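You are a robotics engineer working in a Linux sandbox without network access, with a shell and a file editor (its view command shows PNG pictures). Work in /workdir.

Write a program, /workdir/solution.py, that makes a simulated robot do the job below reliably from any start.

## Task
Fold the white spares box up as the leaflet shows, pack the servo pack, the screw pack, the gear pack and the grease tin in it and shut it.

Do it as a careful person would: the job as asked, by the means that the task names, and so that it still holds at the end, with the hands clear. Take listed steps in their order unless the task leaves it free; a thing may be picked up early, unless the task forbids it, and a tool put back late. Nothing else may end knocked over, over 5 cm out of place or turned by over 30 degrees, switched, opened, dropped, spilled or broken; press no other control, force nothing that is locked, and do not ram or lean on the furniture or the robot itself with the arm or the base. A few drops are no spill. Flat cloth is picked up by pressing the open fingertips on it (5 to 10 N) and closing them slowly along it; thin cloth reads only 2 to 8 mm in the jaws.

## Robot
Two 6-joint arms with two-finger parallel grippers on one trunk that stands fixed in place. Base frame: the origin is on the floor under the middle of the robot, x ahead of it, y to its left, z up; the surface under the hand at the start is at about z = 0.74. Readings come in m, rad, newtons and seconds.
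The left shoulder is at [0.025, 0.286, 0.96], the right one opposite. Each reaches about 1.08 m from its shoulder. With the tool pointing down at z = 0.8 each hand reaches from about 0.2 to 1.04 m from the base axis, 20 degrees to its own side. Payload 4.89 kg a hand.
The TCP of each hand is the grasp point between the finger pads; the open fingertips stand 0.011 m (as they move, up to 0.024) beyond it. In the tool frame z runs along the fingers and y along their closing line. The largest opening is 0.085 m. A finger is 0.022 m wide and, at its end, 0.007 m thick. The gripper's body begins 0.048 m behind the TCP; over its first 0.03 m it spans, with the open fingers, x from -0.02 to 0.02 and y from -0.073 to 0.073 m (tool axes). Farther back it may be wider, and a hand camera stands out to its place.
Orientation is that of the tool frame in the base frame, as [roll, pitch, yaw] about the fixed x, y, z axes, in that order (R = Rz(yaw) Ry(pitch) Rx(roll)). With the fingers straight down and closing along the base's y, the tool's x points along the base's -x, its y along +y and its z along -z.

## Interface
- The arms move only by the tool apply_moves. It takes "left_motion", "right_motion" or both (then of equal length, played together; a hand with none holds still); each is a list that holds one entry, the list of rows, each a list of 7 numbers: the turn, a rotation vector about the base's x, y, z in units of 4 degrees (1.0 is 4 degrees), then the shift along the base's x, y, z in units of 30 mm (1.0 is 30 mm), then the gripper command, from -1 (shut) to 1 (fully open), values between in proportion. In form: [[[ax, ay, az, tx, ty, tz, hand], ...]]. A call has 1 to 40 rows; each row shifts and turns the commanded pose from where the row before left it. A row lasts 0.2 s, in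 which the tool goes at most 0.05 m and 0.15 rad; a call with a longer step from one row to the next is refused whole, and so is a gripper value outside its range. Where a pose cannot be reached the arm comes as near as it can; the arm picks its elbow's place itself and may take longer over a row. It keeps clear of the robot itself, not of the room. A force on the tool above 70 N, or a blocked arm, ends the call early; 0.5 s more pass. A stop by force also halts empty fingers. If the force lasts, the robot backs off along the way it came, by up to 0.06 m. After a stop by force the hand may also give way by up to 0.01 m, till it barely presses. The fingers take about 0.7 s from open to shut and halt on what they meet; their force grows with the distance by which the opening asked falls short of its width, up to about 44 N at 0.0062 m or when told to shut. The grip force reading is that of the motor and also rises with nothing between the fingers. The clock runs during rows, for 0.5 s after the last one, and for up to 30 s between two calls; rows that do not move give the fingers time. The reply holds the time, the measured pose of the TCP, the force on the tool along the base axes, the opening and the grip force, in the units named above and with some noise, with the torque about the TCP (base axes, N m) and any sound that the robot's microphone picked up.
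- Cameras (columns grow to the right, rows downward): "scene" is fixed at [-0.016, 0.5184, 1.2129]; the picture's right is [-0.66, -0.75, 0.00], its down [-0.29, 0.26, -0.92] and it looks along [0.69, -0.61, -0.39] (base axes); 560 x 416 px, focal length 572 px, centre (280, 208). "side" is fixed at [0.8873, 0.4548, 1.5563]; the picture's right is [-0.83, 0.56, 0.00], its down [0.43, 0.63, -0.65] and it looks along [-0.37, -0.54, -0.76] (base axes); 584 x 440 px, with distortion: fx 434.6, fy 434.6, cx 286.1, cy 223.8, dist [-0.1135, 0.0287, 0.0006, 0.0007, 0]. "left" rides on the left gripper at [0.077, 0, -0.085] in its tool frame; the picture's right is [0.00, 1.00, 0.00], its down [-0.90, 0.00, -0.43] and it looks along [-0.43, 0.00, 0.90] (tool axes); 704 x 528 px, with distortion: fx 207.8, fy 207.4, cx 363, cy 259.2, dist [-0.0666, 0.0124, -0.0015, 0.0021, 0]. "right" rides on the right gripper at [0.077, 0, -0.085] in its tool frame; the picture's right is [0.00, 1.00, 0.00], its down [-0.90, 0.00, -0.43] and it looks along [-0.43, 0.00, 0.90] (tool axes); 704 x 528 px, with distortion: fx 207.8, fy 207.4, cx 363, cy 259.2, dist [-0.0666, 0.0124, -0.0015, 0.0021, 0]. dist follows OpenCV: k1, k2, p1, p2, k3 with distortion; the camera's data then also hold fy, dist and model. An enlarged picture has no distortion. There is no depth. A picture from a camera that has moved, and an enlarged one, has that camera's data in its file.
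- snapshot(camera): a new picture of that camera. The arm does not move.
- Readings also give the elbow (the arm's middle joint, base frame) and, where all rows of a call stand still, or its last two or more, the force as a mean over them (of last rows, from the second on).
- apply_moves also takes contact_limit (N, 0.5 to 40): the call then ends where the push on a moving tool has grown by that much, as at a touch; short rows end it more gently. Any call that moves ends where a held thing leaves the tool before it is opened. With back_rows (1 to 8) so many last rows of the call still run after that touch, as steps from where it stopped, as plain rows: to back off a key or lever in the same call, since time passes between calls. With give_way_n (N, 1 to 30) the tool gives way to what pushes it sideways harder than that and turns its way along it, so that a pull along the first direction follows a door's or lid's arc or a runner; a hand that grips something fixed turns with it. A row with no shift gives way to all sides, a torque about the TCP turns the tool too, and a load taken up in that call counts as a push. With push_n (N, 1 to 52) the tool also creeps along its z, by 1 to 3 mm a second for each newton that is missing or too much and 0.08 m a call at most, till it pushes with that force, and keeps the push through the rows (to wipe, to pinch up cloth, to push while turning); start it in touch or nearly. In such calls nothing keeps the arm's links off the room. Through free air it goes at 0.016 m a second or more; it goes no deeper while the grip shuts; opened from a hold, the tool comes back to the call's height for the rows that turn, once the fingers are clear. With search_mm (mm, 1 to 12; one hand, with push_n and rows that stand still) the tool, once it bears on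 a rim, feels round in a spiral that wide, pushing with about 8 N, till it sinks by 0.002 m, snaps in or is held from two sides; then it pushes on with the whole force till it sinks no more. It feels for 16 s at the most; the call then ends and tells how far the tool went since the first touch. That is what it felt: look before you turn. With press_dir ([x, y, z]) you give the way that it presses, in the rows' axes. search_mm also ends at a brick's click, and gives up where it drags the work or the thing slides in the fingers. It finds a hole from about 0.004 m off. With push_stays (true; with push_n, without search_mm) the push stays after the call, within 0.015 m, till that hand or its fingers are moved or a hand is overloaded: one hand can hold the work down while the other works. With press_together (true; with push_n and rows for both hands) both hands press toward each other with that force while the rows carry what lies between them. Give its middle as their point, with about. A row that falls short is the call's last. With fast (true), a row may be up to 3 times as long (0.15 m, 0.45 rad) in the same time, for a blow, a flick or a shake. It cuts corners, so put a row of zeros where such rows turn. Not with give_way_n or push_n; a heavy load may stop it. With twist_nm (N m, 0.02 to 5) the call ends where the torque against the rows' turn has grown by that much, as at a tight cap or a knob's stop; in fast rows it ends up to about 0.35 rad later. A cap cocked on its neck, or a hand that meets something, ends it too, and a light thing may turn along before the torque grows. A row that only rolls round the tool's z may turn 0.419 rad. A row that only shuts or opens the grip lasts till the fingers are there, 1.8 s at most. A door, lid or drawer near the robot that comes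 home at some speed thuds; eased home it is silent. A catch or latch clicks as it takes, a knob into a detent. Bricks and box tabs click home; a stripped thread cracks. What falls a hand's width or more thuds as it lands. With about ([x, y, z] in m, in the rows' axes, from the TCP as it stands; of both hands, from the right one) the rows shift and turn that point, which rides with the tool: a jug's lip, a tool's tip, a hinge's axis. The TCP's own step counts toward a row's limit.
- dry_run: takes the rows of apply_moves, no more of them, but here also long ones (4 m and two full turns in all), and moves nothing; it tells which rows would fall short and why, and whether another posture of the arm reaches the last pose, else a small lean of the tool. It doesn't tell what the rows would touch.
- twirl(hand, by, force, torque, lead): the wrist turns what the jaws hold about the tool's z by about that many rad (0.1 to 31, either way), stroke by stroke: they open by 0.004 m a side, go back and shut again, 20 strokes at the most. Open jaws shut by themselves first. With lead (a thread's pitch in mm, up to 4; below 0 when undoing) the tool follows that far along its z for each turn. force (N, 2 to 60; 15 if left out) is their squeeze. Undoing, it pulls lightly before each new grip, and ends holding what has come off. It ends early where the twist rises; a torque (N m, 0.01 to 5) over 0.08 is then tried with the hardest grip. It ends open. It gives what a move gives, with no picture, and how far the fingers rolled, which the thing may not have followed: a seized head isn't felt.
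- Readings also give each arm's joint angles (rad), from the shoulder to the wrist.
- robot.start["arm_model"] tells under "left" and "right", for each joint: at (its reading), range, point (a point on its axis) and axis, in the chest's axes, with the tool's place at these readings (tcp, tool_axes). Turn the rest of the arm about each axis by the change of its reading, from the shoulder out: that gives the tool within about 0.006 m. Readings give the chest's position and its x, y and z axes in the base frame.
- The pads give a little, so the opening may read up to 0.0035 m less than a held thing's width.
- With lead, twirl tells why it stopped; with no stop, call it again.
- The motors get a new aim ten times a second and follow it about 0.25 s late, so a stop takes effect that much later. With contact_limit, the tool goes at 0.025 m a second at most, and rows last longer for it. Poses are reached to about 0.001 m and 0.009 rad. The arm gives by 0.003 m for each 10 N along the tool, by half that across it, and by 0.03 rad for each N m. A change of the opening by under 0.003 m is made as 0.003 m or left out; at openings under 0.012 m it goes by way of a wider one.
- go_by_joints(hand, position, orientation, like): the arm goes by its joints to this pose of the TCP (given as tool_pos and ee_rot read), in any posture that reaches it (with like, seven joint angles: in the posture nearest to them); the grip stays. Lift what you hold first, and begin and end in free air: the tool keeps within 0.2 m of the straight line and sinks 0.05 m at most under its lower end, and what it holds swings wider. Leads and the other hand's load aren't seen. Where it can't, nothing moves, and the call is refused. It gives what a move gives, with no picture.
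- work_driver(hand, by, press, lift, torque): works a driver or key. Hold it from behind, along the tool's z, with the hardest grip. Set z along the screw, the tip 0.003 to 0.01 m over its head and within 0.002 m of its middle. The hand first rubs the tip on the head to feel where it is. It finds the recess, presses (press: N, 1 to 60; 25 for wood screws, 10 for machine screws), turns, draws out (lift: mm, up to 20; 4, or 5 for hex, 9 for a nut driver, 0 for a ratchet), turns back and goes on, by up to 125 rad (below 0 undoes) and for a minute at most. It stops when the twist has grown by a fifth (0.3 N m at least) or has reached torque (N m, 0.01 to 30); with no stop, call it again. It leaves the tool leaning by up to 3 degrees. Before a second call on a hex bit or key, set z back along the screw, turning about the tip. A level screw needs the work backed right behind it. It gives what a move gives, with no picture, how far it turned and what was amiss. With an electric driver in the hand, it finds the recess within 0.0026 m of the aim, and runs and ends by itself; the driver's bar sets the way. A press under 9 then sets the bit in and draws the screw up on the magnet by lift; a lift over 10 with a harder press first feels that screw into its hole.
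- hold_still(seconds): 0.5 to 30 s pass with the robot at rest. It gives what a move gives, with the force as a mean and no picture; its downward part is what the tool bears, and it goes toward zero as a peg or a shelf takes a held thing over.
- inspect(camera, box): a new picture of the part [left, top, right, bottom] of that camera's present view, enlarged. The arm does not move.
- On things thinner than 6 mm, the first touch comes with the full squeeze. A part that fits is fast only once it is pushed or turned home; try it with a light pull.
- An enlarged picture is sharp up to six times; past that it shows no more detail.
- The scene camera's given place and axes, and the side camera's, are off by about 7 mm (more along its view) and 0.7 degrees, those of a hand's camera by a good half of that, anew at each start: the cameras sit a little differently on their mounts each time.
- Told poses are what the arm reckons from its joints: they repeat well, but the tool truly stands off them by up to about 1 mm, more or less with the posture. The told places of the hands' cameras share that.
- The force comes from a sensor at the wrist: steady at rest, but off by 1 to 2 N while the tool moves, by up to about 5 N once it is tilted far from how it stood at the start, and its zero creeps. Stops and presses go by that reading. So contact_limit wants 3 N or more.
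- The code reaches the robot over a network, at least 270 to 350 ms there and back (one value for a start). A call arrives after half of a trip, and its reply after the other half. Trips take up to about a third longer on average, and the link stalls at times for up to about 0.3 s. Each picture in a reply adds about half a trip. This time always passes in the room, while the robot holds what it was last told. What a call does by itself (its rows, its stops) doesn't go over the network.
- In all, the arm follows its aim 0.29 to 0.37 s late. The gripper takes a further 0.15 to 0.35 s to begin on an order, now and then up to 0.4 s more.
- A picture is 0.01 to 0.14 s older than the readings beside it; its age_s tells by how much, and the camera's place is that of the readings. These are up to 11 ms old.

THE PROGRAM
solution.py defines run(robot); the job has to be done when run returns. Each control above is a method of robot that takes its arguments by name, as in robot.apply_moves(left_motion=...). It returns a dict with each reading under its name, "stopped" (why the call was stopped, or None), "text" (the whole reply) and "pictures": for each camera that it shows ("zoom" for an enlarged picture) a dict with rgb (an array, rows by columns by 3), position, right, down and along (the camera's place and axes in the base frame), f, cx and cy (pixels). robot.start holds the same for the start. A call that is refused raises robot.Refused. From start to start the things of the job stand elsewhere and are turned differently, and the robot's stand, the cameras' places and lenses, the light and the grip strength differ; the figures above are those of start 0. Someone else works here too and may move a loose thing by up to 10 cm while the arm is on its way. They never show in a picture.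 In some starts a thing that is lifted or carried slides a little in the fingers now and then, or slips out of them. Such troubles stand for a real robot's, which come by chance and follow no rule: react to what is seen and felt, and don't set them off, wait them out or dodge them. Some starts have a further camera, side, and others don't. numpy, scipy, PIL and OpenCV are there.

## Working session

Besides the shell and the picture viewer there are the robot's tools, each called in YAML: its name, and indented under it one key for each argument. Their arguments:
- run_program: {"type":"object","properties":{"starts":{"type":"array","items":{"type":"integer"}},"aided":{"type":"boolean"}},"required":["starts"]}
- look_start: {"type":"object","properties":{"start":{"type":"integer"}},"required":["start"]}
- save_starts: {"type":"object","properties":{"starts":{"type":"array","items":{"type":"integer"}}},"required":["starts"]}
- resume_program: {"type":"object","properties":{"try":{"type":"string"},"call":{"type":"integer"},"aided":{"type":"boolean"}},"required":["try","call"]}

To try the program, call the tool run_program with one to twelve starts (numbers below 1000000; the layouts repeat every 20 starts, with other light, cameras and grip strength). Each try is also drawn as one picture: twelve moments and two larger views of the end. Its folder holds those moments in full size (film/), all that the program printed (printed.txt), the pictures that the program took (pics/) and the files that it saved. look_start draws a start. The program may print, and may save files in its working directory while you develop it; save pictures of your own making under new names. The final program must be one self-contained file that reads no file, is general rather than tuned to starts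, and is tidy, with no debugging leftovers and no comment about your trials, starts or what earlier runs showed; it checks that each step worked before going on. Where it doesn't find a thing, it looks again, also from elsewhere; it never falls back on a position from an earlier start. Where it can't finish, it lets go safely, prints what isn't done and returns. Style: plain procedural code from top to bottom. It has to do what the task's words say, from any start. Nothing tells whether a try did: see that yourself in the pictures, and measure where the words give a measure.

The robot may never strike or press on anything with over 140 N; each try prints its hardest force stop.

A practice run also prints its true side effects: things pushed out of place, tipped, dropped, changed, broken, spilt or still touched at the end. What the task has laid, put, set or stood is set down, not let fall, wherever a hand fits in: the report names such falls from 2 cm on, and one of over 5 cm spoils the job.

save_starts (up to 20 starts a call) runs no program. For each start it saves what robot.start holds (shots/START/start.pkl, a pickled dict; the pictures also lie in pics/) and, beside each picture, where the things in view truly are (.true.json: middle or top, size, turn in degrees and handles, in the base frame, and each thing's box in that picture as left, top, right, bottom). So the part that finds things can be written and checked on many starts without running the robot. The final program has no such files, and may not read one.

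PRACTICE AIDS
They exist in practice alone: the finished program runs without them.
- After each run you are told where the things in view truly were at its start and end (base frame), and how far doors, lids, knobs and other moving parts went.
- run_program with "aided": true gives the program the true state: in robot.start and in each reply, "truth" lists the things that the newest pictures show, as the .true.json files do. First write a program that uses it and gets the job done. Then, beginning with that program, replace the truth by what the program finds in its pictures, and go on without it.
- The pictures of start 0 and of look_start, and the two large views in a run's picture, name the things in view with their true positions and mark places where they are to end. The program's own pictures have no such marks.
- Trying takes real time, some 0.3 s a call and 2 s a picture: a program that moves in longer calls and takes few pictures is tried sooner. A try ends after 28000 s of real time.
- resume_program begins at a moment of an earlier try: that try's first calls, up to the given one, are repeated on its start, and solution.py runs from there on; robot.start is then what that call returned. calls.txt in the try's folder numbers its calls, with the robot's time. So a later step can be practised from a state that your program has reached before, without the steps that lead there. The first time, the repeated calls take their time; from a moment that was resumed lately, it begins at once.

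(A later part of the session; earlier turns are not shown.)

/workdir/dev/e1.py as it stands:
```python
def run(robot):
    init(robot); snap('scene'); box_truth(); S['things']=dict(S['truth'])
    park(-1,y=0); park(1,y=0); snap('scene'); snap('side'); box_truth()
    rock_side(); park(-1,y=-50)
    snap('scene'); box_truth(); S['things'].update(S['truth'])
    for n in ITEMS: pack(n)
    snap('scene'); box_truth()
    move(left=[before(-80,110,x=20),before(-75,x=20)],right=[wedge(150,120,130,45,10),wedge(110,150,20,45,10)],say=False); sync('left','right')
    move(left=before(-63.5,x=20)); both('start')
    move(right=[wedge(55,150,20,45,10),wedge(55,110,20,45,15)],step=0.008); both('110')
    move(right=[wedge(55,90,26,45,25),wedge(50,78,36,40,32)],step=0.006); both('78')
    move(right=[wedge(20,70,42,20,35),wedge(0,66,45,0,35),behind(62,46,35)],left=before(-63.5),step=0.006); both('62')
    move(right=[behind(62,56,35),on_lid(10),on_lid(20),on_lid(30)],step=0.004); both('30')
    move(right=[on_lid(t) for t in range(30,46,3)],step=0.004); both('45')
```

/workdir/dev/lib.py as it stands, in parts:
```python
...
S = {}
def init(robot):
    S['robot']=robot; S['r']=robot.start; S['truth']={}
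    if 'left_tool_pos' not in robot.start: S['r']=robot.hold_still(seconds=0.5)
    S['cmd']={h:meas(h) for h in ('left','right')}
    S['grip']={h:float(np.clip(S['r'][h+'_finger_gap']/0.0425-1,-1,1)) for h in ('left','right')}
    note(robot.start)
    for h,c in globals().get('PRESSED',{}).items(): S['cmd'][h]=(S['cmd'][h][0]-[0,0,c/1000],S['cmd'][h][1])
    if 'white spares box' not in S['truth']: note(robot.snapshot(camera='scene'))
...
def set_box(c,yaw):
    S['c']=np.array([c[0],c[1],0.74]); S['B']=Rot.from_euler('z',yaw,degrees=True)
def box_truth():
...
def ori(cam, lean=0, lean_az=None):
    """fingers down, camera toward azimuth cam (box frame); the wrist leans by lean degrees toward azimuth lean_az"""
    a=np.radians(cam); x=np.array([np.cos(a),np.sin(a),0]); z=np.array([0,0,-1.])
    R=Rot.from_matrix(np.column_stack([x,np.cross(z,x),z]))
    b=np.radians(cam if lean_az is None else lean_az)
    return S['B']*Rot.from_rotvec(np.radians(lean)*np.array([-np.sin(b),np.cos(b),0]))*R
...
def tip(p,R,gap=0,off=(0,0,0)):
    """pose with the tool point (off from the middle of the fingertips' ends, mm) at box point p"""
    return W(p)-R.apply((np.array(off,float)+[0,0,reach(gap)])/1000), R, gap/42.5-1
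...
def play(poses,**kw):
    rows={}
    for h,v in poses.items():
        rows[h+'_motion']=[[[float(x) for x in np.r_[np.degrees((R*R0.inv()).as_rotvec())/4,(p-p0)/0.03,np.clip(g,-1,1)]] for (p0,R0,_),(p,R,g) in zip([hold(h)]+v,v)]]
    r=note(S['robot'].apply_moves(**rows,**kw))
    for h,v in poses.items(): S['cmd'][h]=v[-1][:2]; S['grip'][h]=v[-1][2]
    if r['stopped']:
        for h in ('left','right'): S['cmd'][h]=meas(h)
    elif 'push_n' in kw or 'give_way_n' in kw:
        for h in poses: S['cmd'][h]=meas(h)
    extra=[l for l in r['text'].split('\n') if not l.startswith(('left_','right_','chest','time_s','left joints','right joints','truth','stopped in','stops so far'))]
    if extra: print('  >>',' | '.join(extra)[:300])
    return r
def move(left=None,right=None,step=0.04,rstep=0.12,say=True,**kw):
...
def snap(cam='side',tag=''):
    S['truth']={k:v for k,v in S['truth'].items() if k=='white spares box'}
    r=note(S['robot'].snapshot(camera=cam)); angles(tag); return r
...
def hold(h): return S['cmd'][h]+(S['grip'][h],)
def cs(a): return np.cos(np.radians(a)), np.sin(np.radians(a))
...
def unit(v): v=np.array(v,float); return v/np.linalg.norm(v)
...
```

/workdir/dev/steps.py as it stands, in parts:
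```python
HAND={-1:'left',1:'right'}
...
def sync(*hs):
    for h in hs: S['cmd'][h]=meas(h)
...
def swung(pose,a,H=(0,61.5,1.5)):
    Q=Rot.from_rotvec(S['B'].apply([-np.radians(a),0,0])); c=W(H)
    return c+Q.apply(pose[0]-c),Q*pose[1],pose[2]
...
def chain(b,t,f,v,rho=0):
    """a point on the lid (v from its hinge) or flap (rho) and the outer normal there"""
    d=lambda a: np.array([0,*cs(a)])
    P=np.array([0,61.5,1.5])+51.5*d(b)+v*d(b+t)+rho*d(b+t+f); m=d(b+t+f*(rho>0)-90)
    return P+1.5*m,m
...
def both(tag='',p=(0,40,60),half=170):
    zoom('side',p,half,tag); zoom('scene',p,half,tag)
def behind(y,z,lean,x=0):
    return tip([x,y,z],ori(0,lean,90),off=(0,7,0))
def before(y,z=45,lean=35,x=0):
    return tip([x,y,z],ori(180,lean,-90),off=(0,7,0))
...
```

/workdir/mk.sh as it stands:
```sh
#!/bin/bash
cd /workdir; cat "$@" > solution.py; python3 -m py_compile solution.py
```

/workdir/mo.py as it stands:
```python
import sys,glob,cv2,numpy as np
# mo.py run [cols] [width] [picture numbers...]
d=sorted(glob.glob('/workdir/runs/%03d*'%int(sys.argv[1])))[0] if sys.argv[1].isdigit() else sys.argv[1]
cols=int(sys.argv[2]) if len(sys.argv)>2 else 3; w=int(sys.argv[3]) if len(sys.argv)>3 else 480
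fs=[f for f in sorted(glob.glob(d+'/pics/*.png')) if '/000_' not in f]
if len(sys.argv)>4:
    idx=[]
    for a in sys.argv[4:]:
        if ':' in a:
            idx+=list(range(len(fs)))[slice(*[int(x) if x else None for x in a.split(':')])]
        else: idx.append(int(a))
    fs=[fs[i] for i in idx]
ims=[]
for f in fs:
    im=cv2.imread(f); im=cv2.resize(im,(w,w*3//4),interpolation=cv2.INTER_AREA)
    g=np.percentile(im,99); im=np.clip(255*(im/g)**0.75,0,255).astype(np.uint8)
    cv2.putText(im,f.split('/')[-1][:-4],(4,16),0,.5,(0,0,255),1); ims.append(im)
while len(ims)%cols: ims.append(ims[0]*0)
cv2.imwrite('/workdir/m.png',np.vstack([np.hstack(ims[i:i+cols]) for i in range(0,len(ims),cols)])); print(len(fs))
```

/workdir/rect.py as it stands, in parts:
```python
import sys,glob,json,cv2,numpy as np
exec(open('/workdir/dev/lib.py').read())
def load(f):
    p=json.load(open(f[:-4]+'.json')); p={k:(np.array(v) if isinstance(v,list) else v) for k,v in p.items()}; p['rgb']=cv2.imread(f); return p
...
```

View /workdir/m.png

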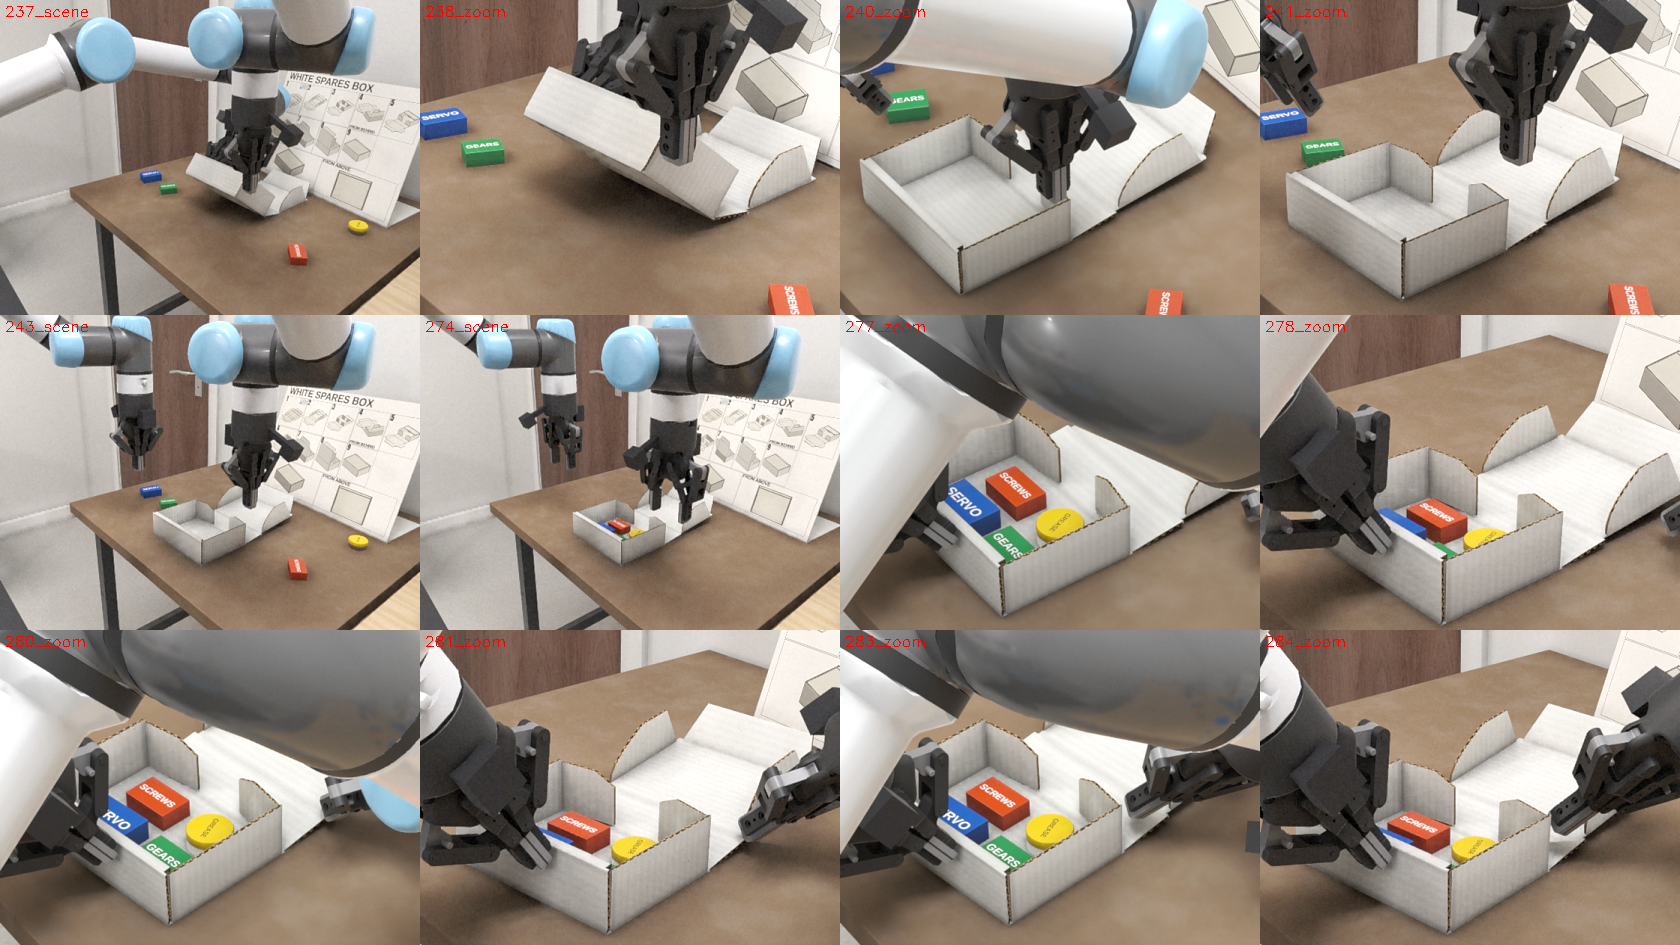

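```bash
cd /workdir && python3 -c "
import pickle,numpy as np
s=pickle.load(open('shots/4/start.pkl','rb'))
for h in ('left','right'):
    m=s['arm_model'][h]
    print(h, m.keys() if isinstance(m,dict) else type(m))
    for k,v in m.items():
        if k=='joints':
            for j in v: print('  ',j)
        else: print(k,v)
    print(s[h+'_tool_pos'],s[h+'_joint angles'])
"
```

```text
left dict_keys(['at', 'range', 'point', 'axis', 'slides', 'tcp', 'tool_axes'])
at [-0.05341, -0.00471, 0.0, 1.96227, 1.95791, 1.5701, -0.05219]
range [[-2.96706, 2.96706], [-1.65806, 1.95477], [0.0, 0.0], [0.03491, 2.86234], [-1.15192, 4.76475], [-2.96706, 2.96706], [-3.05433, 3.05433]]
point [[0.06, 0.42, 0.0], [0.0674, 0.2822, 0.0], [0.0674, 0.2822, 0.0], [0.0584, 0.4129, 0.425], [0.4209, 0.4323, 0.2771], [0.4277, 0.3055, 0.2771], [0.5276, 0.3108, 0.1771]]
axis [[0.0, 0.0, -1.0], [-0.0534, 0.9986, 0.0], [0.0, 0.0, 0.0], [-0.0534, 0.9986, 0.0], [0.0534, -0.9986, 0.0], [0.9986, 0.0534, 0.0003], [-0.0003, 0.0007, 1.0]]
slides [False, False, False, False, False, False, False]
tcp [0.5276, 0.3107, 0.0351]
tool_axes [[-1.0, -0.0013, -0.0003], [-0.0013, 1.0, -0.0007], [0.0003, -0.0007, -1.0]]
[0.5276, 0.3107, 0.9951] [-0.054, -0.005, 0.0, 1.962, 1.958, 1.571, -0.052]
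right dict_keys(['at', 'range', 'point', 'axis', 'slides', 'tcp', 'tool_axes'])
at [0.29217, 0.16197, 0.0, 1.68581, 1.84795, 1.57115, 0.29182]
range [[-2.96706, 2.96706], [-1.65806, 1.95477], [0.0, 0.0], [0.03491, 2.86234], [-1.15192, 4.76475], [-2.96706, 2.96706], [-3.05433, 3.05433]]
point [[0.06, -0.42, 0.0], [0.0203, -0.2878, 0.0], [0.0203, -0.2878, 0.0], [0.1236, -0.3936, 0.4194], [0.4847, -0.285, 0.3122], [0.4482, -0.1633, 0.3122], [0.5439, -0.1346, 0.2123]]
axis [[0.0, 0.0, 1.0], [-0.288, 0.9576, 0.0], [0.0, 0.0, 0.0], [-0.288, 0.9576, 0.0], [0.288, -0.9576, 0.0], [-0.9576, -0.288, -0.0001], [0.0002, -0.0002, -1.0]]
slides [False, False, False, False, False, False, False]
tcp [0.544, -0.1346, 0.0702]
tool_axes [[-1.0, -0.0003, -0.0002], [-0.0003, 1.0, -0.0002], [0.0002, -0.0002, -1.0]]
[0.5442, -0.1346, 1.0303] [0.291, 0.162, 0.0, 1.686, 1.848, 1.571, 0.291]
```

```bash
cd /workdir && cat >> dev/steps.py <<'EOF'

def rock(s,top=88,pull=90):
    h=HAND[s]; p=hold(h)
    def at(a):
        q=swung(p,a); return (q[0]+S['B'].apply([0,-pull*a/top/1000,0.0005*min(a,1)]),)+q[1:]
    move(**{h:[at(a) for a in range(0,top+1,4)]+[at(top)]*8}); both('rocked',(0,30,50),250)
    move(**{h:[at(a) for a in range(top,-1,-4)]}); both('down',(0,100,50),200)
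EOF
sed -i 's/rock_side(); park/park(1,out=220,y=-50); hold_front(-1,x=10); rock(-1); let_go_front(-1); park/' dev/e1.py; ./mk.sh dev/lib.py dev/steps.py dev/e1.py
```

```text
(no output)
```

resume_program:
  try: "runs/026_start4"
  call: 184
  aided: true

```text
start 4: the program ran to its end; ended at 574 s after 67 calls; force stops 0; side effects: wb box front is still touched; wb box back is still touched; wb box right dust is still touched; picture: runs/029_start4/film.png
truly, at the start (base frame, m): white spares box middle [0.596, 0.05, 0.741], turned -87.0 degrees; servo pack middle [0.601, 0.328, 0.75], turned -13.0 degrees; white spares box inside top [0.598, 0.05, 0.743], turned -87.0 degrees; screw pack middle [0.611, -0.168, 0.748], turned -135.0 degrees; gear pack middle [0.594, 0.233, 0.748], turned -25.0 degrees; grease tin middle [0.792, -0.189, 0.748], turned -159.0 degrees; white spares box left front ear middle [0.504, 0.153, 0.741], turned to -0.0 degrees (shut 90.0, open 0.0); white spares box right front ear middle [0.514, -0.06, 0.741], turned to -0.0 degrees (shut 90.0, open 0.0); white spares box left side middle [0.592, 0.157, 0.741], turned to -0.0 degrees (shut 90.0, open 0.0); white spares box right side middle [0.601, -0.057, 0.741], turned to -0.0 degrees (shut 90.0, open 0.0); white spares box left back ear middle [0.678, 0.161, 0.741], turned to 0.0 degrees (shut 90.0, open 0.0); white spares box right back ear middle [0.688, -0.053, 0.741], turned to 0.0 degrees (shut 90.0, open 0.0); white spares box front wall middle [0.509, 0.046, 0.741], turned to -0.0 degrees (shut 90.0, open 0.0); white spares box wall top middle [0.48, 0.045, 0.741], turned to -0.0 degrees (shut 90.0, open 0.0); white spares box inner wall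 middle [0.452, 0.044, 0.741], turned to -0.0 degrees (shut 90.0, open 0.0); white spares box back wall middle [0.684, 0.054, 0.741], turned to -0.0 degrees (shut 90.0, open 0.0)
truly, at the end (base frame, m): white spares box middle [0.528, 0.102, 0.764], turned -69.0 degrees; servo pack middle [0.491, 0.122, 0.766], turned -68.0 degrees; white spares box inside top [0.529, 0.103, 0.766], turned -69.0 degrees; screw pack middle [0.533, 0.137, 0.776], turned -69.0 degrees; gear pack middle [0.515, 0.062, 0.772], turned -70.0 degrees; grease tin middle [0.549, 0.081, 0.781], turned -138.0 degrees; white spares box wall top middle [0.463, 0.081, 0.801], turned to 80.7 degrees (shut 90.0, open 0.0); white spares box front wall middle [0.466, 0.08, 0.775], turned to 90.6 degrees (shut 90.0, open 0.0); white spares box inner wall middle [0.472, 0.082, 0.778], turned to 98.4 degrees (shut 90.0, open 0.0); white spares box right back ear middle [0.584, 0.069, 0.807], turned to 111.8 degrees (shut 90.0, open 0.0); white spares box right lid wing middle [0.6, 0.072, 0.896], turned to 119.8 degrees (shut 90.0, open 0.0); white spares box right side middle [0.551, 0.026, 0.798], turned to 88.8 degrees (shut 90.0, open 0.0); white spares box back wall middle [0.576, 0.125, 0.804], turned to 91.3 degrees (shut 90.0, open 0.0); white spares box lid middle [0.588, 0.139, 0.879], turned to -39.2 degrees (shut 90.0, open 0.0); white spares box left side middle [0.492, 0.179, 0.781], turned to 88.8 degrees (shut 90.0, open 0.0); white spares box left back ear middle [0.544, 0.172, 0.795], turned to 111.5 degrees (shut 90.0, open 0.0)
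truly, parts that move: white spares box left front ear turns from 90 (shut) to 0 (open) degrees: -0 at the start, -0 to -0 on the way, -0 at the end; white spares box right front ear turns from 90 (shut) to 0 (open) degrees: -0 at the start, -0 to 90 on the way, 90 at the end; white spares box left side turns from 90 (shut) to 0 (open) degrees: -0 at the start, -0 to 89 on the way, 88.8 at the end; white spares box right side turns from 90 (shut) to 0 (open) degrees: -0 at the start, -0 to 88.9 on the way, 88.8 at the end; white spares box left back ear turns from 90 (shut) to 0 (open) degrees: 0 at the start, 0 to 111.5 on the way, 111.5 at the end; white spares box right back ear turns from 90 (shut) to 0 (open) degrees: 0 at the start, 0 to 111.8 on the way, 111.8 at the end; white spares box front wall turns from 90 (shut) to 0 (open) degrees: -0 at the start, -0 to 90.6 on the way, 90.6 at the end; white spares box wall top turns from 90 (shut) to 0 (open) degrees: -0 at the start, -0 to 83 on the way, 80.7 at the end
=523.8 l tip [ 33.  -23.9  10.9] err [ 0.   0.  -0.1] rot 0.3 F [0.1 1.4 0.3] gap 42.0 
  t=526.4 l tip [ 32.9 -24.2 111.2] err [-0.1 -0.3  0.1] rot 0.3 F [ 0.1  0.3 -0.1] gap 49.2 
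  t=534.5 r tip [238.9 247.8   6. ] err [ 0.1 -0.3 -1. ] rot 0.5 F [-0.3 -0.2 -1.5] gap 39.2 
  t=536.7 r tip [238.8 247.7  39.3] err [ 0.  -0.4 -0.7] rot 0.5 F [-0.1 -0.7 -1.2] gap 39.2 
   weight [ 0.  -0.4 -1. ]
  t=542.1 r tip [33.5 24.6 11.2] err [0.5 0.6 0.2] rot 0.3 F [-0.1 -0.4 -0.6] gap 39.2 
  t=544.7 r tip [ 33.1  24.5 111.3] err [0.1 0.5 0.4] rot 0.3 F [-0.5 -0.4 -1.3] gap 45.6 
#46  box [0.544, 0.05] -90.0 0 fw=90 iw=98 lbe=85 llw=95 ls=89 rbe=85 rfe=90 rlw=95 rs=89 wt=81
  t=552.8 l tip [ 20.2 -69.1  40.8] err [ 0.2  0.1 -0.2] rot 0.5 F [ 0.9 -0.3  1.4] gap 0.0 
#49 start box [0.544, 0.05] -90.0 0 bw=38 fw=90 iw=98 ls=89 lid=0 rbe=85 rfe=90 rlw=95 rs=89 wt=81
#50 start box [0.544, 0.05] -90.0 0 bw=38 fw=90 iw=98 ls=89 lid=0 flap=48 rbe=85 rlw=95 rs=89 wt=81
  t=557.2 r tip [ 55.5 116.9  18.6] err [0.6 0.1 0.4] rot 0.3 F [-0.5 -0.3 -1.7] gap 0.0 
#52 110 box [0.543, 0.052] -89.0 0 bw=45 fw=90 iw=98 ls=89 lid=0 rbe=86 rfe=90 rlw=95 rs=89 wt=81
#53 110 box [0.543, 0.052] -89.0 0 bw=45 fw=90 iw=98 ls=89 lid=0 rbe=86 rfe=90 rlw=95 rs=89 wt=81
  t=560.5 r tip [50.5 84.6 31.8] err [ 0.7  0.5 -0.4] rot 0.7 F [ 1.   3.2 -2.3] gap 0.0 
#55 78 box [0.541, 0.056] -88.0 2 bw=68 fw=90 iw=98 lbe=88 ls=89 lid=-3 rbe=88 rlw=96 rs=89 wt=81
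#56 78 box [0.541, 0.056] -88.0 2 bw=68 fw=90 iw=98 lbe=88 ls=89 lid=-3 rbe=88 rlw=96 rs=89 wt=81
  t=565.1 l tip [ -0.1 -73.2  41.7] err [ 0.  -3.9  0.8] rot 0.5 F [ -0.2 -15.    5.6] gap 0.0 
  t=565.1 r tip [ 0.8 74.2 44. ] err [1.2 6.1 2.3] rot 1.6 F [ 1.9 17.8  1. ] gap 0.0 
#58 62 box [0.527, 0.096] -69.0 7 bw=90 fw=90 iw=98 lbe=90 ls=89 lid=-40 rbe=90 rlw=112 rs=89 wt=81
#59 62 box [0.527, 0.096] -69.0 7 bw=90 fw=90 iw=98 lbe=90 ls=89 lid=-40 rbe=90 rlw=112 rs=89 wt=81
  t=569.4 r tip [ 1.4 67.4 74. ] err [1.9 9.4 5.1] rot 1.4 F [ 1.6 26.3  5.3] gap 0.0 
#61 30 box [0.531, 0.1] -70.0 15 bw=91 fw=90 iw=98 lbe=95 ls=89 lid=-50 rbe=94 rlw=110 rs=89 wt=81
#62 30 box [0.531, 0.1] -70.0 15 bw=91 fw=90 iw=98 lbe=96 ls=89 lid=-50 rbe=96 rlw=110 rs=89 wt=81
  t=572.7 r tip [ 1.2 65.8 74.2] err [ 1.8 12.1  7.5] rot 1.7 F [ 3.3 32.7  8.7] gap 0.0 
#64 45 box [0.528, 0.102] -69.0 15 bw=91 fw=91 iw=98 lbe=111 ls=89 lid=-39 rbe=112 rlw=120 rs=89 wt=81
#65 45 box [0.528, 0.102] -69.0 15 bw=91 fw=91 iw=98 lbe=111 ls=89 lid=-39 rbe=112 rlw=120 rs=89 wt=81
```

```bash
cd /workdir && head -12 runs/029_start4/printed.txt | cut -c1-200; python3 mo.py 29 4 420 -18:-2; grep -n inspect runs/029_start4/calls.txt | tail -14
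```

```text
#1  box [0.545, 0.05] -90.0 0 bw=-0 lbe=84 llw=95 ls=89 lid=0 flap=48 rbe=80 rlw=95 rs=89
#4  box [0.545, 0.05] -90.0 0 bw=-0 fw=90 iw=96 lbe=84 llw=95 ls=89 rbe=80 rlw=95 rs=89 wt=83
#5  box [0.545, 0.05] -90.0 0 bw=-0 fw=90 iw=96 lbe=84 llw=95 ls=89 rbe=80 rlw=95 rs=89 wt=83
  t=445.0 l tip [ -9.9 -58.6  24.2] err [ 0.2 -0.  -0.8] rot 0.1 F [0.1 0.3 0.8] gap 9.6 
  t=452.2 l tip [ -9.7  -8.4 122.8] err [0.2 0.8 0.2] rot 0.3 F [-6.5  3.   0.1] gap 9.6 
#10 rocked box [0.517, 0.05] -90.0 86 bw=86 fw=90 iw=98 lbe=89 llw=95 ls=89 lid=1 rbe=89 rs=89 wt=82
#11 rocked box [0.517, 0.05] -90.0 86 bw=86 fw=90 iw=98 lbe=89 llw=95 ls=89 lid=1 rbe=89 rs=89 wt=82
  t=459.9 l tip [-10.  -58.4  24.8] err [ 0.1  0.2 -0.2] rot 0.3 F [-0.4  1.1 -0.1] gap 9.6 
#13 down box [0.544, 0.05] -90.0 0 bw=38 fw=90 iw=98 lbe=85 ls=89 lid=0 rbe=85 rfe=90 rs=89 wt=82
#14 down box [0.544, 0.05] -90.0 0 bw=38 fw=90 iw=98 lbe=85 ls=89 lid=0 rbe=85 rfe=90 rs=89 wt=82
#17  box [0.544, 0.05] -90.0 0 bw=38 fw=90 iw=98 lbe=85 llw=95 ls=89 rbe=85 rfe=90 rs=89 wt=81
  t=475.1 l tip [-278.9   56.4    6.5] err [-0.8 -0.5 -0.5] rot 0.2 F [-0.5  0.9 -0.4] gap 52.0 
16
199:199 460.2 s inspect
200:200 460.7 s inspect
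235:235 553.1 s inspect
236:236 553.7 s inspect
238:238 557.6 s inspect
239:239 558.1 s inspect
241:241 560.8 s inspect
242:242 561.3 s inspect
244:244 565.5 s inspect
245:245 566.0 s inspect
247:247 569.8 s inspect
248:248 570.3 s inspect
250:250 573.0 s inspect
251:251 573.5 s inspect
```

View /workdir/m.png

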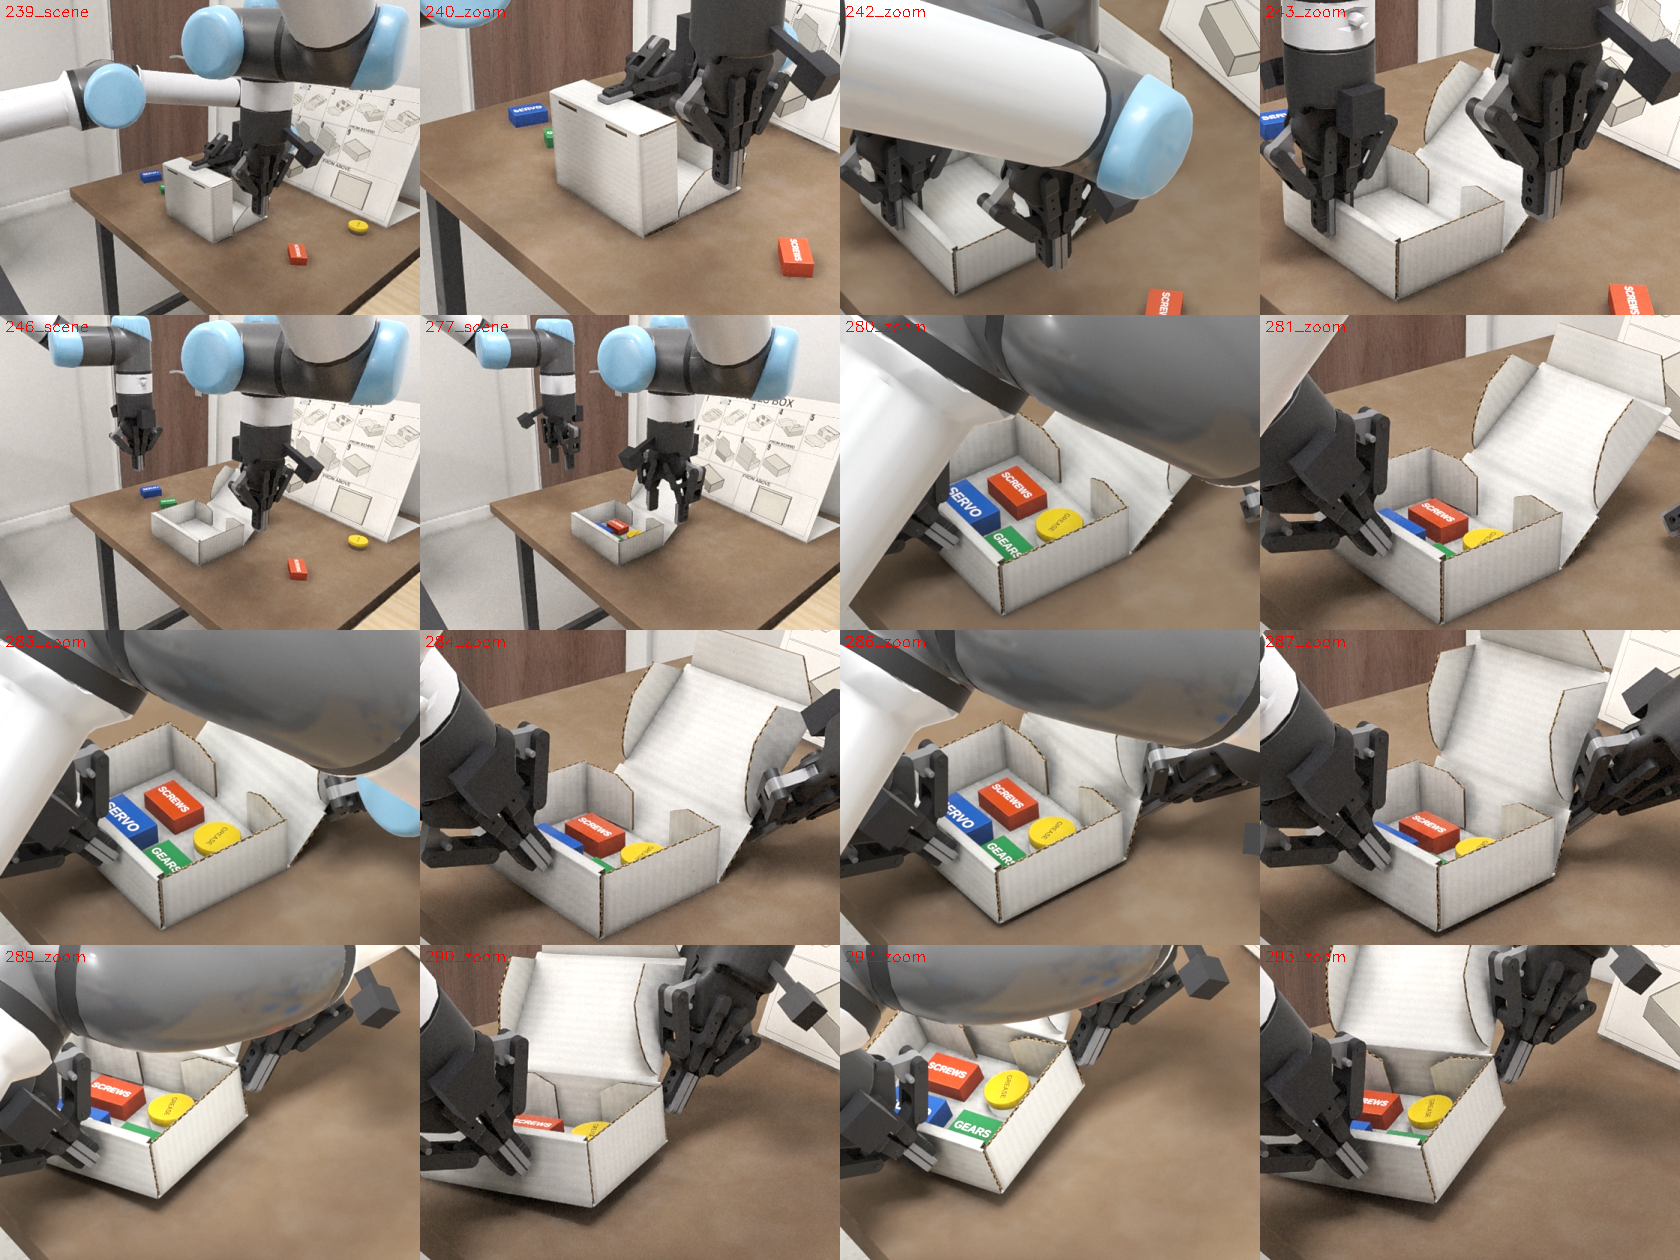

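```bash
cd /workdir && cat >> dev/steps.py <<'EOF'
def on_lid(b,t,v,lean,dy=0,off=0):
    P,m=chain(b,t,0,v); return behind(P[1]+dy+off*m[1],P[2]+off*m[2],lean)
def at_corner(b,lap,lean,dy=0):
    P,m=chain(b,0,0,114); return behind(P[1]-lap*cs(lean)[1]+dy,P[2]-lap*cs(lean)[0],lean)
EOF
cat > dev/e1.py <<'EOF'
def run(robot):
    init(robot); snap('scene'); box_truth()
    move(left=[before(-80,110),before(-75,49)],right=[tip([170,-30,200],ori(0)),tip([150,215,200],ori(0)),behind(215,185,10),at_corner(38,22,15,dy=22)],say=False); sync('left','right')
    move(left=before(-63.5,49)); both('start')
    move(right=[at_corner(b,np.interp(b,[38,76],[22,12]),np.interp(b,[38,76],[15,40])) for b in range(36,77,4)]); both('76')
    move(right=[on_lid(76,0,v,42) for v in range(100,24,-15)]); both('slid')
    move(right=[on_lid(b,0,25,42) for b in range(76,91,2)]); both('90')
    move(right=[on_lid(90,t,25,np.interp(t,[0,60],[42,15])) for t in range(0,41,4)]); both('40')
    move(right=[on_lid(90,t,25,np.interp(t,[0,60],[42,15])) for t in range(40,59,3)]); both('58')
EOF
./mk.sh dev/lib.py dev/steps.py dev/e1.py; sed -n 229,235p runs/029_start4/calls.txt
```

```text
229 542.1 s apply_moves
230 544.7 s apply_moves
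231 546.5 s apply_moves
232 546.8 s snapshot
233 551.6 s apply_moves
234 552.8 s apply_moves
235 553.1 s inspect
```

resume_program:
  try: "runs/029_start4"
  call: 231
  aided: true

```text
start 4: the program ran to its end; ended at 575 s after 22 calls; force stops 0; side effects: wb box front is still touched; wb box lid is still touched; picture: runs/030_start4/film.png
truly, at the start (base frame, m): white spares box middle [0.596, 0.05, 0.741], turned -87.0 degrees; servo pack middle [0.601, 0.328, 0.75], turned -13.0 degrees; white spares box inside top [0.598, 0.05, 0.743], turned -87.0 degrees; screw pack middle [0.611, -0.168, 0.748], turned -135.0 degrees; gear pack middle [0.594, 0.233, 0.748], turned -25.0 degrees; grease tin middle [0.792, -0.189, 0.748], turned -159.0 degrees; white spares box left front ear middle [0.504, 0.153, 0.741], turned to -0.0 degrees (shut 90.0, open 0.0); white spares box right front ear middle [0.514, -0.06, 0.741], turned to -0.0 degrees (shut 90.0, open 0.0); white spares box left side middle [0.592, 0.157, 0.741], turned to -0.0 degrees (shut 90.0, open 0.0); white spares box right side middle [0.601, -0.057, 0.741], turned to -0.0 degrees (shut 90.0, open 0.0); white spares box left back ear middle [0.678, 0.161, 0.741], turned to 0.0 degrees (shut 90.0, open 0.0); white spares box right back ear middle [0.688, -0.053, 0.741], turned to 0.0 degrees (shut 90.0, open 0.0); white spares box front wall middle [0.509, 0.046, 0.741], turned to -0.0 degrees (shut 90.0, open 0.0); white spares box wall top middle [0.48, 0.045, 0.741], turned to -0.0 degrees (shut 90.0, open 0.0); white spares box inner wall middle [0.452, 0.044, 0.741], turned to -0.0 degrees (shut 90.0, open 0.0); white spares box back wall middle [0.684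, 0.054, 0.741], turned to -0.0 degrees (shut 90.0, open 0.0)
truly, at the end (base frame, m): white spares box middle [0.542, 0.051, 0.741], turned -90.0 degrees; servo pack middle [0.517, 0.082, 0.753], turned -89.0 degrees; white spares box inside top [0.543, 0.051, 0.743], turned -90.0 degrees; screw pack middle [0.566, 0.078, 0.751], turned -90.0 degrees; gear pack middle [0.518, 0.017, 0.751], turned -91.0 degrees; grease tin middle [0.567, 0.017, 0.751], turned -160.0 degrees; white spares box wall top middle [0.483, 0.05, 0.793], turned to 81.0 degrees (shut 90.0, open 0.0); white spares box lid flap middle [0.601, 0.051, 0.92], turned to 47.8 degrees (shut 90.0, open 0.0); white spares box front wall middle [0.48, 0.05, 0.767], turned to 89.5 degrees (shut 90.0, open 0.0); white spares box inner wall middle [0.487, 0.05, 0.768], turned to 98.1 degrees (shut 90.0, open 0.0); white spares box lid middle [0.613, 0.051, 0.849], turned to 6.3 degrees (shut 90.0, open 0.0); white spares box right front ear middle [0.483, -0.002, 0.768], turned to 89.6 degrees (shut 90.0, open 0.0); white spares box right lid wing middle [0.595, -0.025, 0.852], turned to 95.2 degrees (shut 90.0, open 0.0); white spares box left lid wing middle [0.595, 0.126, 0.852], turned to 94.7 degrees (shut 90.0, open 0.0); white spares box right side middle [0.542, -0.032, 0.767], turned to 88.9 degrees (shut 90.0, open 0.0); white spares box left side middle [0.542, 0.132, 0.767], turned to 88.9 degrees (shut 90.0, open 0.0)
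truly, parts that move: white spares box left front ear turns from 90 (shut) to 0 (open) degrees: -0 at the start, -0 to -0 on the way, -0 at the end; white spares box right front ear turns from 90 (shut) to 0 (open) degrees: -0 at the start, -0 to 89.6 on the way, 89.6 at the end; white spares box left side turns from 90 (shut) to 0 (open) degrees: -0 at the start, -0 to 89 on the way, 88.9 at the end; white spares box right side turns from 90 (shut) to 0 (open) degrees: -0 at the start, -0 to 88.9 on the way, 88.9 at the end; white spares box left back ear turns from 90 (shut) to 0 (open) degrees: 0 at the start, 0 to 89.3 on the way, 84.7 at the end; white spares box right back ear turns from 90 (shut) to 0 (open) degrees: 0 at the start, 0 to 89.3 on the way, 84.5 at the end; white spares box front wall turns from 90 (shut) to 0 (open) degrees: -0 at the start, -0 to 90.5 on the way, 89.5 at the end; white spares box wall top turns from 90 (shut) to 0 (open) degrees: -0 at the start, -0 to 83 on the way, 81 at the end
#1  box [0.544, 0.05] -90.0 0 bw=38 fw=90 iw=98 lbe=85 llw=95 ls=89 rbe=85 rlw=95 rs=89 wt=81
  t=555.0 l tip [ -0.  -69.4  45.5] err [ 0.1 -0.1  0.6] rot 0.2 F [ 1.  -0.1  1.3] gap 0.0 
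#4 start box [0.544, 0.05] -90.0 0 fw=90 iw=98 llw=95 ls=89 lid=0 flap=50 rfe=90 rlw=95 rs=89 wt=81
#5 start box [0.544, 0.05] -90.0 0 fw=90 iw=98 llw=95 ls=89 lid=0 flap=50 rbe=84 rlw=95 rs=89 wt=81
  >> right hand out of reach, approached as far as the arm can: row 10 (row 10: joint 3 at its end (1 is at the shoulder); short by 0.01 m and 0.052 rad)
  t=560.1 r tip [  0.4 121.8 137.7] err [ 0.5 19.2 -8.9] rot 5.8 F [-0.2  1.4  0.6] gap 0.0 
#7 76 box [0.542, 0.05] -90.0 0 fw=90 iw=98 llw=95 ls=89 lid=4 flap=48 rfe=90 rlw=95 rs=89 wt=81
#8 76 box [0.542, 0.05] -90.0 0 fw=90 iw=98 llw=95 ls=89 lid=4 flap=48 rfe=90 rlw=95 rs=89 wt=81
  >> right hand out of reach, approached as far as the arm can: row 1 (row 1: joint 3 at its end (1 is at the shoulder); short by 0.006 m and 0.035 rad)
  t=562.4 r tip [  1.2 120.9 137. ] err [ 1.4 31.8 68.2] rot 7.4 F [-0.1  1.9  0.9] gap 0.0 
#10 slid box [0.542, 0.05] -90.0 0 fw=90 iw=98 llw=95 ls=89 lid=4 flap=48 rfe=90 rlw=95 rs=89 wt=81
#11 slid box [0.542, 0.05] -90.0 0 fw=90 iw=98 llw=95 ls=89 lid=4 flap=48 rfe=90 rlw=95 rs=89 wt=81
  t=566.0 r tip [  0.6 102.8 139.3] err [ 0.8 32.1 67.9] rot 7.4 F [0.6 1.8 0.9] gap 0.0 
#13 90 box [0.542, 0.05] -90.0 0 fw=90 iw=98 llw=95 ls=89 lid=5 flap=48 rfe=90 rlw=95 rs=89 wt=81
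#14 90 box [0.542, 0.05] -90.0 0 fw=90 iw=98 llw=95 ls=89 lid=5 flap=48 rfe=90 rlw=95 rs=89 wt=81
  t=570.2 r tip [  0.7  87.6 137.7] err [ 0.9 31.7 68.5] rot 7.4 F [-0.3  1.   0. ] gap 0.0 
#16 40 box [0.542, 0.05] -90.0 0 fw=90 iw=98 llw=95 ls=89 lid=6 flap=48 rfe=90 rlw=95 rs=89 wt=81
#17 40 box [0.542, 0.05] -90.0 0 fw=90 iw=98 llw=95 ls=89 lid=6 flap=48 rfe=90 rlw=95 rs=89 wt=81
  t=573.6 r tip [  0.9  83.  133.7] err [ 1.1 32.1 68.7] rot 7.4 F [0.1 1.2 0. ] gap 0.0 
#19 58 box [0.542, 0.051] -90.0 0 fw=90 iw=98 llw=95 ls=89 lid=6 flap=48 rfe=90 rlw=95 rs=89 wt=81
#20 58 box [0.542, 0.051] -90.0 0 fw=90 iw=98 llw=95 ls=89 lid=6 flap=48 rfe=90 rlw=95 rs=89 wt=81
```

```bash
cd /workdir && cat >> dev/lib.py <<'EOF'
def slack(h,pose):
    """mm left before the elbow is straight, wrist-2 angle, wrist-3 angle"""
    s=1 if h=='left' else -1; p,R=pose[:2]; x,_,z=R.as_matrix().T
    w=p-0.242*z-[0.06,0.42*s,0.96]; a=np.arctan2(w[1],w[0])+s*np.arcsin(0.134/np.hypot(*w[:2]))
    e=np.array([np.cos(a),np.sin(a),0]); n=np.array([-e[1],e[0],0]); r=unit(np.cross(z,n))
    q=w-0.1*r
    return 817-1000*np.hypot(q@e,q[2]), np.degrees(np.arccos(z@n)), np.degrees(np.arctan2(np.cross(-r,x)@z,-r@x))
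EOF
cat > t.py <<'EOF'
exec(open('dev/lib.py').read()); exec(open('dev/steps.py').read())
import pickle
s=pickle.load(open('shots/4/start.pkl','rb'))
for h in ('left','right'):
    print(slack(h,(np.array(s[h+'_tool_pos']),Rot.from_euler('xyz',s[h+'_ee_rot']))), np.degrees(s[h+'_joint angles'][-1]))
for c in ([.544,.05],[.5,0],[.5,.1]):
    set_box(c,-90); print(c)
    for l in (20,30,35,40): print(l,np.round(slack('right',at_corner(76,12,l))),np.round(slack('right',on_lid(76,0,25,l))), np.round(slack('right',at_corner(38,22,l))))
EOF
python3 t.py; python3 - <<'EOF'
import json
for i in range(20):
    t=json.load(open(f'/workdir/shots/{i}/pics/000_scene.true.json'))
    t=t if isinstance(t,list) else t.get('things',t)
    d={x['name']:x for x in t}
    print(i,[ (k,[round(v,2) for v in x['centre'][:2]],x.get('yaw')) for k,x in d.items() if 'white spares box ' not in k and 'centre' in x])
EOF
```

```text
(np.float64(361.8343464217411), np.float64(90.03391083318444), np.float64(2.97344437125458)) -2.979380534680281
(np.float64(272.5859433911495), np.float64(90.03251391946496), np.float64(16.76112095001228)) 16.673071838306956
[0.544, 0.05]
20 [ 66.  82. -66.] [ 98.  81. -66.] [ 10.  82. -68.]
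30 [ 29.  78. -69.] [ 58.  78. -68.] [-29.  79. -71.]
35 [ 11.  77. -70.] [ 39.  76. -70.] [-47.  78. -72.]
40 [ -7.  75. -72.] [ 20.  75. -72.] [-66.  77. -73.]
[0.5, 0]
20 [128.  82. -68.] [162.  82. -67.] [ 73.  83. -70.]
30 [ 91.  79. -71.] [122.  79. -70.] [ 34.  80. -72.]
35 [ 73.  78. -72.] [102.  78. -72.] [ 15.  79. -74.]
40 [ 55.  77. -73.] [ 83.  76. -73.] [ -4.  78. -75.]
[0.5, 0.1]
20 [ 72.  80. -62.] [103.  80. -61.] [ 19.  81. -64.]
30 [ 37.  76. -65.] [ 65.  76. -64.] [-17.  77. -67.]
35 [ 20.  74. -67.] [ 47.  74. -66.] [-35.  76. -69.]
40 [  3.  73. -68.] [ 29.  73. -68.] [-53.  74. -70.]
0 [('white spares box', [0.6, -0.04], -77.0), ('servo pack', [0.57, 0.24], 169.0), ('screw pack', [0.51, -0.34], -43.0), ('gear pack', [0.66, 0.19], -58.0), ('grease tin', [0.79, -0.2], -176.0), ('ring bearing', [0.55, -0.48], -90.0), ('turntable', [0.67, -0.52], -90.0), ('base motor', [0.54, -0.57], -90.0), ('large servo', [0.72, -0.6], -90.0)]
1 [('white spares box', [0.7, 0.23], 162.0), ('servo pack', [0.54, 0.3], -171.0), ('screw pack', [0.45, -0.21], -62.0), ('gear pack', [0.47, 0.2], 27.0), ('grease tin', [0.54, -0.14], -41.0)]
2 [('white spares box', [0.55, 0.1], -55.0), ('servo pack', [0.69, 0.34], 39.0), ('screw pack', [0.48, -0.17], 67.0), ('gear pack', [0.42, 0.26], -31.0), ('grease tin', [0.66, -0.2], 96.0), ('turntable', [0.62, -0.41], -90.0), ('ring bearing', [0.5, -0.39], -90.0), ('box leaflet', [0.9, 0.15], -85.0)]
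3 [('white spares box', [0.59, -0.06], -117.0), ('servo pack', [0.75, 0.15], -164.0), ('screw pack', [0.54, -0.33], 112.0), ('gear pack', [0.56, 0.27], 88.0), ('grease tin', [0.56, -0.26], 177.0), ('ring bearing', [0.55, -0.48], -90.0), ('turntable', [0.67, -0.52], -90.0), ('base motor', [0.54, -0.57], -90.0)]
4 [('white spares box', [0.6, 0.05], -87.0), ('servo pack', [0.6, 0.33], -13.0), ('screw pack', [0.61, -0.17], -135.0), ('gear pack', [0.59, 0.23], -25.0), ('grease tin', [0.79, -0.19], -159.0)]
5 [('white spares box', [0.66, 0.07], -72.0), ('servo pack', [0.68, 0.34], 20.0), ('screw pack', [0.57, -0.14], -67.0), ('gear pack', [0.51, 0.23], 13.0), ('grease tin', [0.74, -0.2], -71.0)]
6 [('white spares box', [0.52, 0.01], -84.0), ('servo pack', [0.48, 0.3], -94.0), ('screw pack', [0.46, -0.19], -69.0), ('gear pack', [0.76, 0.28], 91.0), ('grease tin', [0.62, -0.18], -33.0), ('box leaflet', [0.91, -0.01], -91.0)]
7 [('white spares box', [0.57, -0.08], -111.0), ('servo pack', [0.62, 0.16], 99.0), ('screw pack', [0.5, -0.27], 113.0), ('gear pack', [0.52, 0.13], -24.0), ('grease tin', [0.59, -0.28], 96.0), ('ring bearing', [0.5, -0.48], -90.0), ('turntable', [0.62, -0.52], -90.0)]
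8 [('white spares box', [0.58, 0.03], -57.0), ('servo pack', [0.53, 0.26], -169.0), ('screw pack', [0.5, -0.24], -50.0), ('gear pack', [0.7, 0.32], 55.0), ('grease tin', [0.42, -0.16], -2.0), ('ring bearing', [0.5, -0.39], -90.0), ('turntable', [0.62, -0.41], -90.0)]
9 [('white spares box', [0.56, -0.04], -76.0), ('servo pack', [0.4, 0.19], 105.0), ('screw pack', [0.42, -0.26], -115.0), ('gear pack', [0.56, 0.16], -43.0), ('grease tin', [0.41, -0.34], 119.0), ('turntable', [0.62, -0.52], -90.0), ('large servo', [0.68, -0.6], -90.0), ('ring bearing', [0.5, -0.48], -90.0), ('base motor', [0.49, -0.57], -90.0), ('hobby arm leaflet', [0.86, -0.73], -90.0)]
10 [('white spares box', [0.63, -0.01], -80.0), ('servo pack', [0.58, 0.19], -156.0), ('screw pack', [0.56, -0.3], -46.0), ('gear pack', [0.66, 0.2], 17.0), ('grease tin', [0.71, -0.19], 173.0), ('ring bearing', [0.6, -0.43], -90.0), ('turntable', [0.72, -0.47], -90.0), ('base motor', [0.59, -0.52], -90.0)]
11 [('white spares box', [0.58, -0.01], 121.0), ('servo pack', [0.56, 0.27], -46.0), ('screw pack', [0.75, -0.22], -37.0), ('gear pack', [0.79, 0.21], -106.0), ('grease tin', [0.64, -0.22], -144.0)]
12 [('white spares box', [0.56, -0.03], -62.0), ('servo pack', [0.35, 0.1], 30.0), ('screw pack', [0.94, -0.07], 132.0), ('gear pack', [0.6, 0.18], -83.0), ('grease tin', [0.68, -0.28], 51.0), ('box leaflet', [0.86, 0.23], -46.0)]
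13 [('white spares box', [0.59, -0.0], -74.0), ('servo pack', [0.59, 0.23], -20.0), ('screw pack', [0.5, -0.22], 167.0), ('gear pack', [0.77, 0.23], -52.0), ('grease tin', [0.62, -0.23], -100.0), ('turntable', [0.67, -0.52], -90.0), ('ring bearing', [0.55, -0.48], -90.0)]
14 [('white spares box', [0.52, -0.01], -100.0), ('servo pack', [0.73, 0.17], -23.0), ('screw pack', [0.4, -0.18], -82.0), ('gear pack', [0.62, 0.2], 49.0), ('grease tin', [0.61, -0.22], 167.0), ('ring bearing', [0.5, -0.43], -90.0), ('turntable', [0.62, -0.47], -90.0)]
15 [('white spares box', [0.62, -0.04], -58.0), ('servo pack', [0.45, 0.12], 81.0), ('screw pack', [0.82, -0.2], -120.0), ('gear pack', [0.64, 0.17], 144.0), ('grease tin', [0.9, -0.06], -143.0), ('box leaflet', [0.85, 0.23], -45.0)]
16 [('white spares box', [0.57, 0.02], -58.0), ('servo pack', [0.71, 0.28], 173.0), ('screw pack', [0.69, -0.26], -156.0), ('gear pack', [0.51, 0.2], -90.0), ('grease tin', [0.66, -0.16], -166.0)]
17 [('white spares box', [0.55, 0.05], 108.0), ('servo pack', [0.51, 0.25], 60.0), ('screw pack', [0.65, -0.14], -128.0), ('gear pack', [0.58, 0.29], 38.0), ('grease tin', [0.58, -0.15], -173.0)]
18 [('white spares box', [0.62, 0.14], -100.0), ('servo pack', [0.46, 0.41], 139.0), ('screw pack', [0.74, -0.12], -19.0), ('gear pack', [0.82, 0.29], -117.0), ('grease tin', [0.5, -0.01], -112.0), ('turntable', [0.67, -0.36], -90.0), ('ring bearing', [0.55, -0.34], -90.0)]
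19 [('white spares box', [0.57, 0.09], -74.0), ('servo pack', [0.5, 0.32], 28.0), ('screw pack', [0.57, -0.24], -15.0), ('gear pack', [0.48, 0.24], 15.0), ('grease tin', [0.75, -0.1], -72.0)]
```

```bash
cd /workdir && sed -i 's/np.interp(b,\[38,76\],\[15,40\])/np.interp(b,[38,76],[15,29])/; s/on_lid(76,0,v,42)/on_lid(76,0,v,np.interp(v,[25,100],[40,31]))/; s/on_lid(b,0,25,42)/on_lid(b,0,25,40)/; s/\[42,15\]/[40,15]/' dev/e1.py; python3 - <<'EOF'
import re
s=open('/workdir/dev/lib.py').read()
s=s.replace("        if r['stopped']:\n            if 'held","        if 'out of reach' in r['text']: raise RuntimeError('out of reach')\n        if r['stopped']:\n            if 'held")
open('/workdir/dev/lib.py','w').write(s)
EOF
./mk.sh dev/lib.py dev/steps.py dev/e1.py
```

```text
(no output)
```

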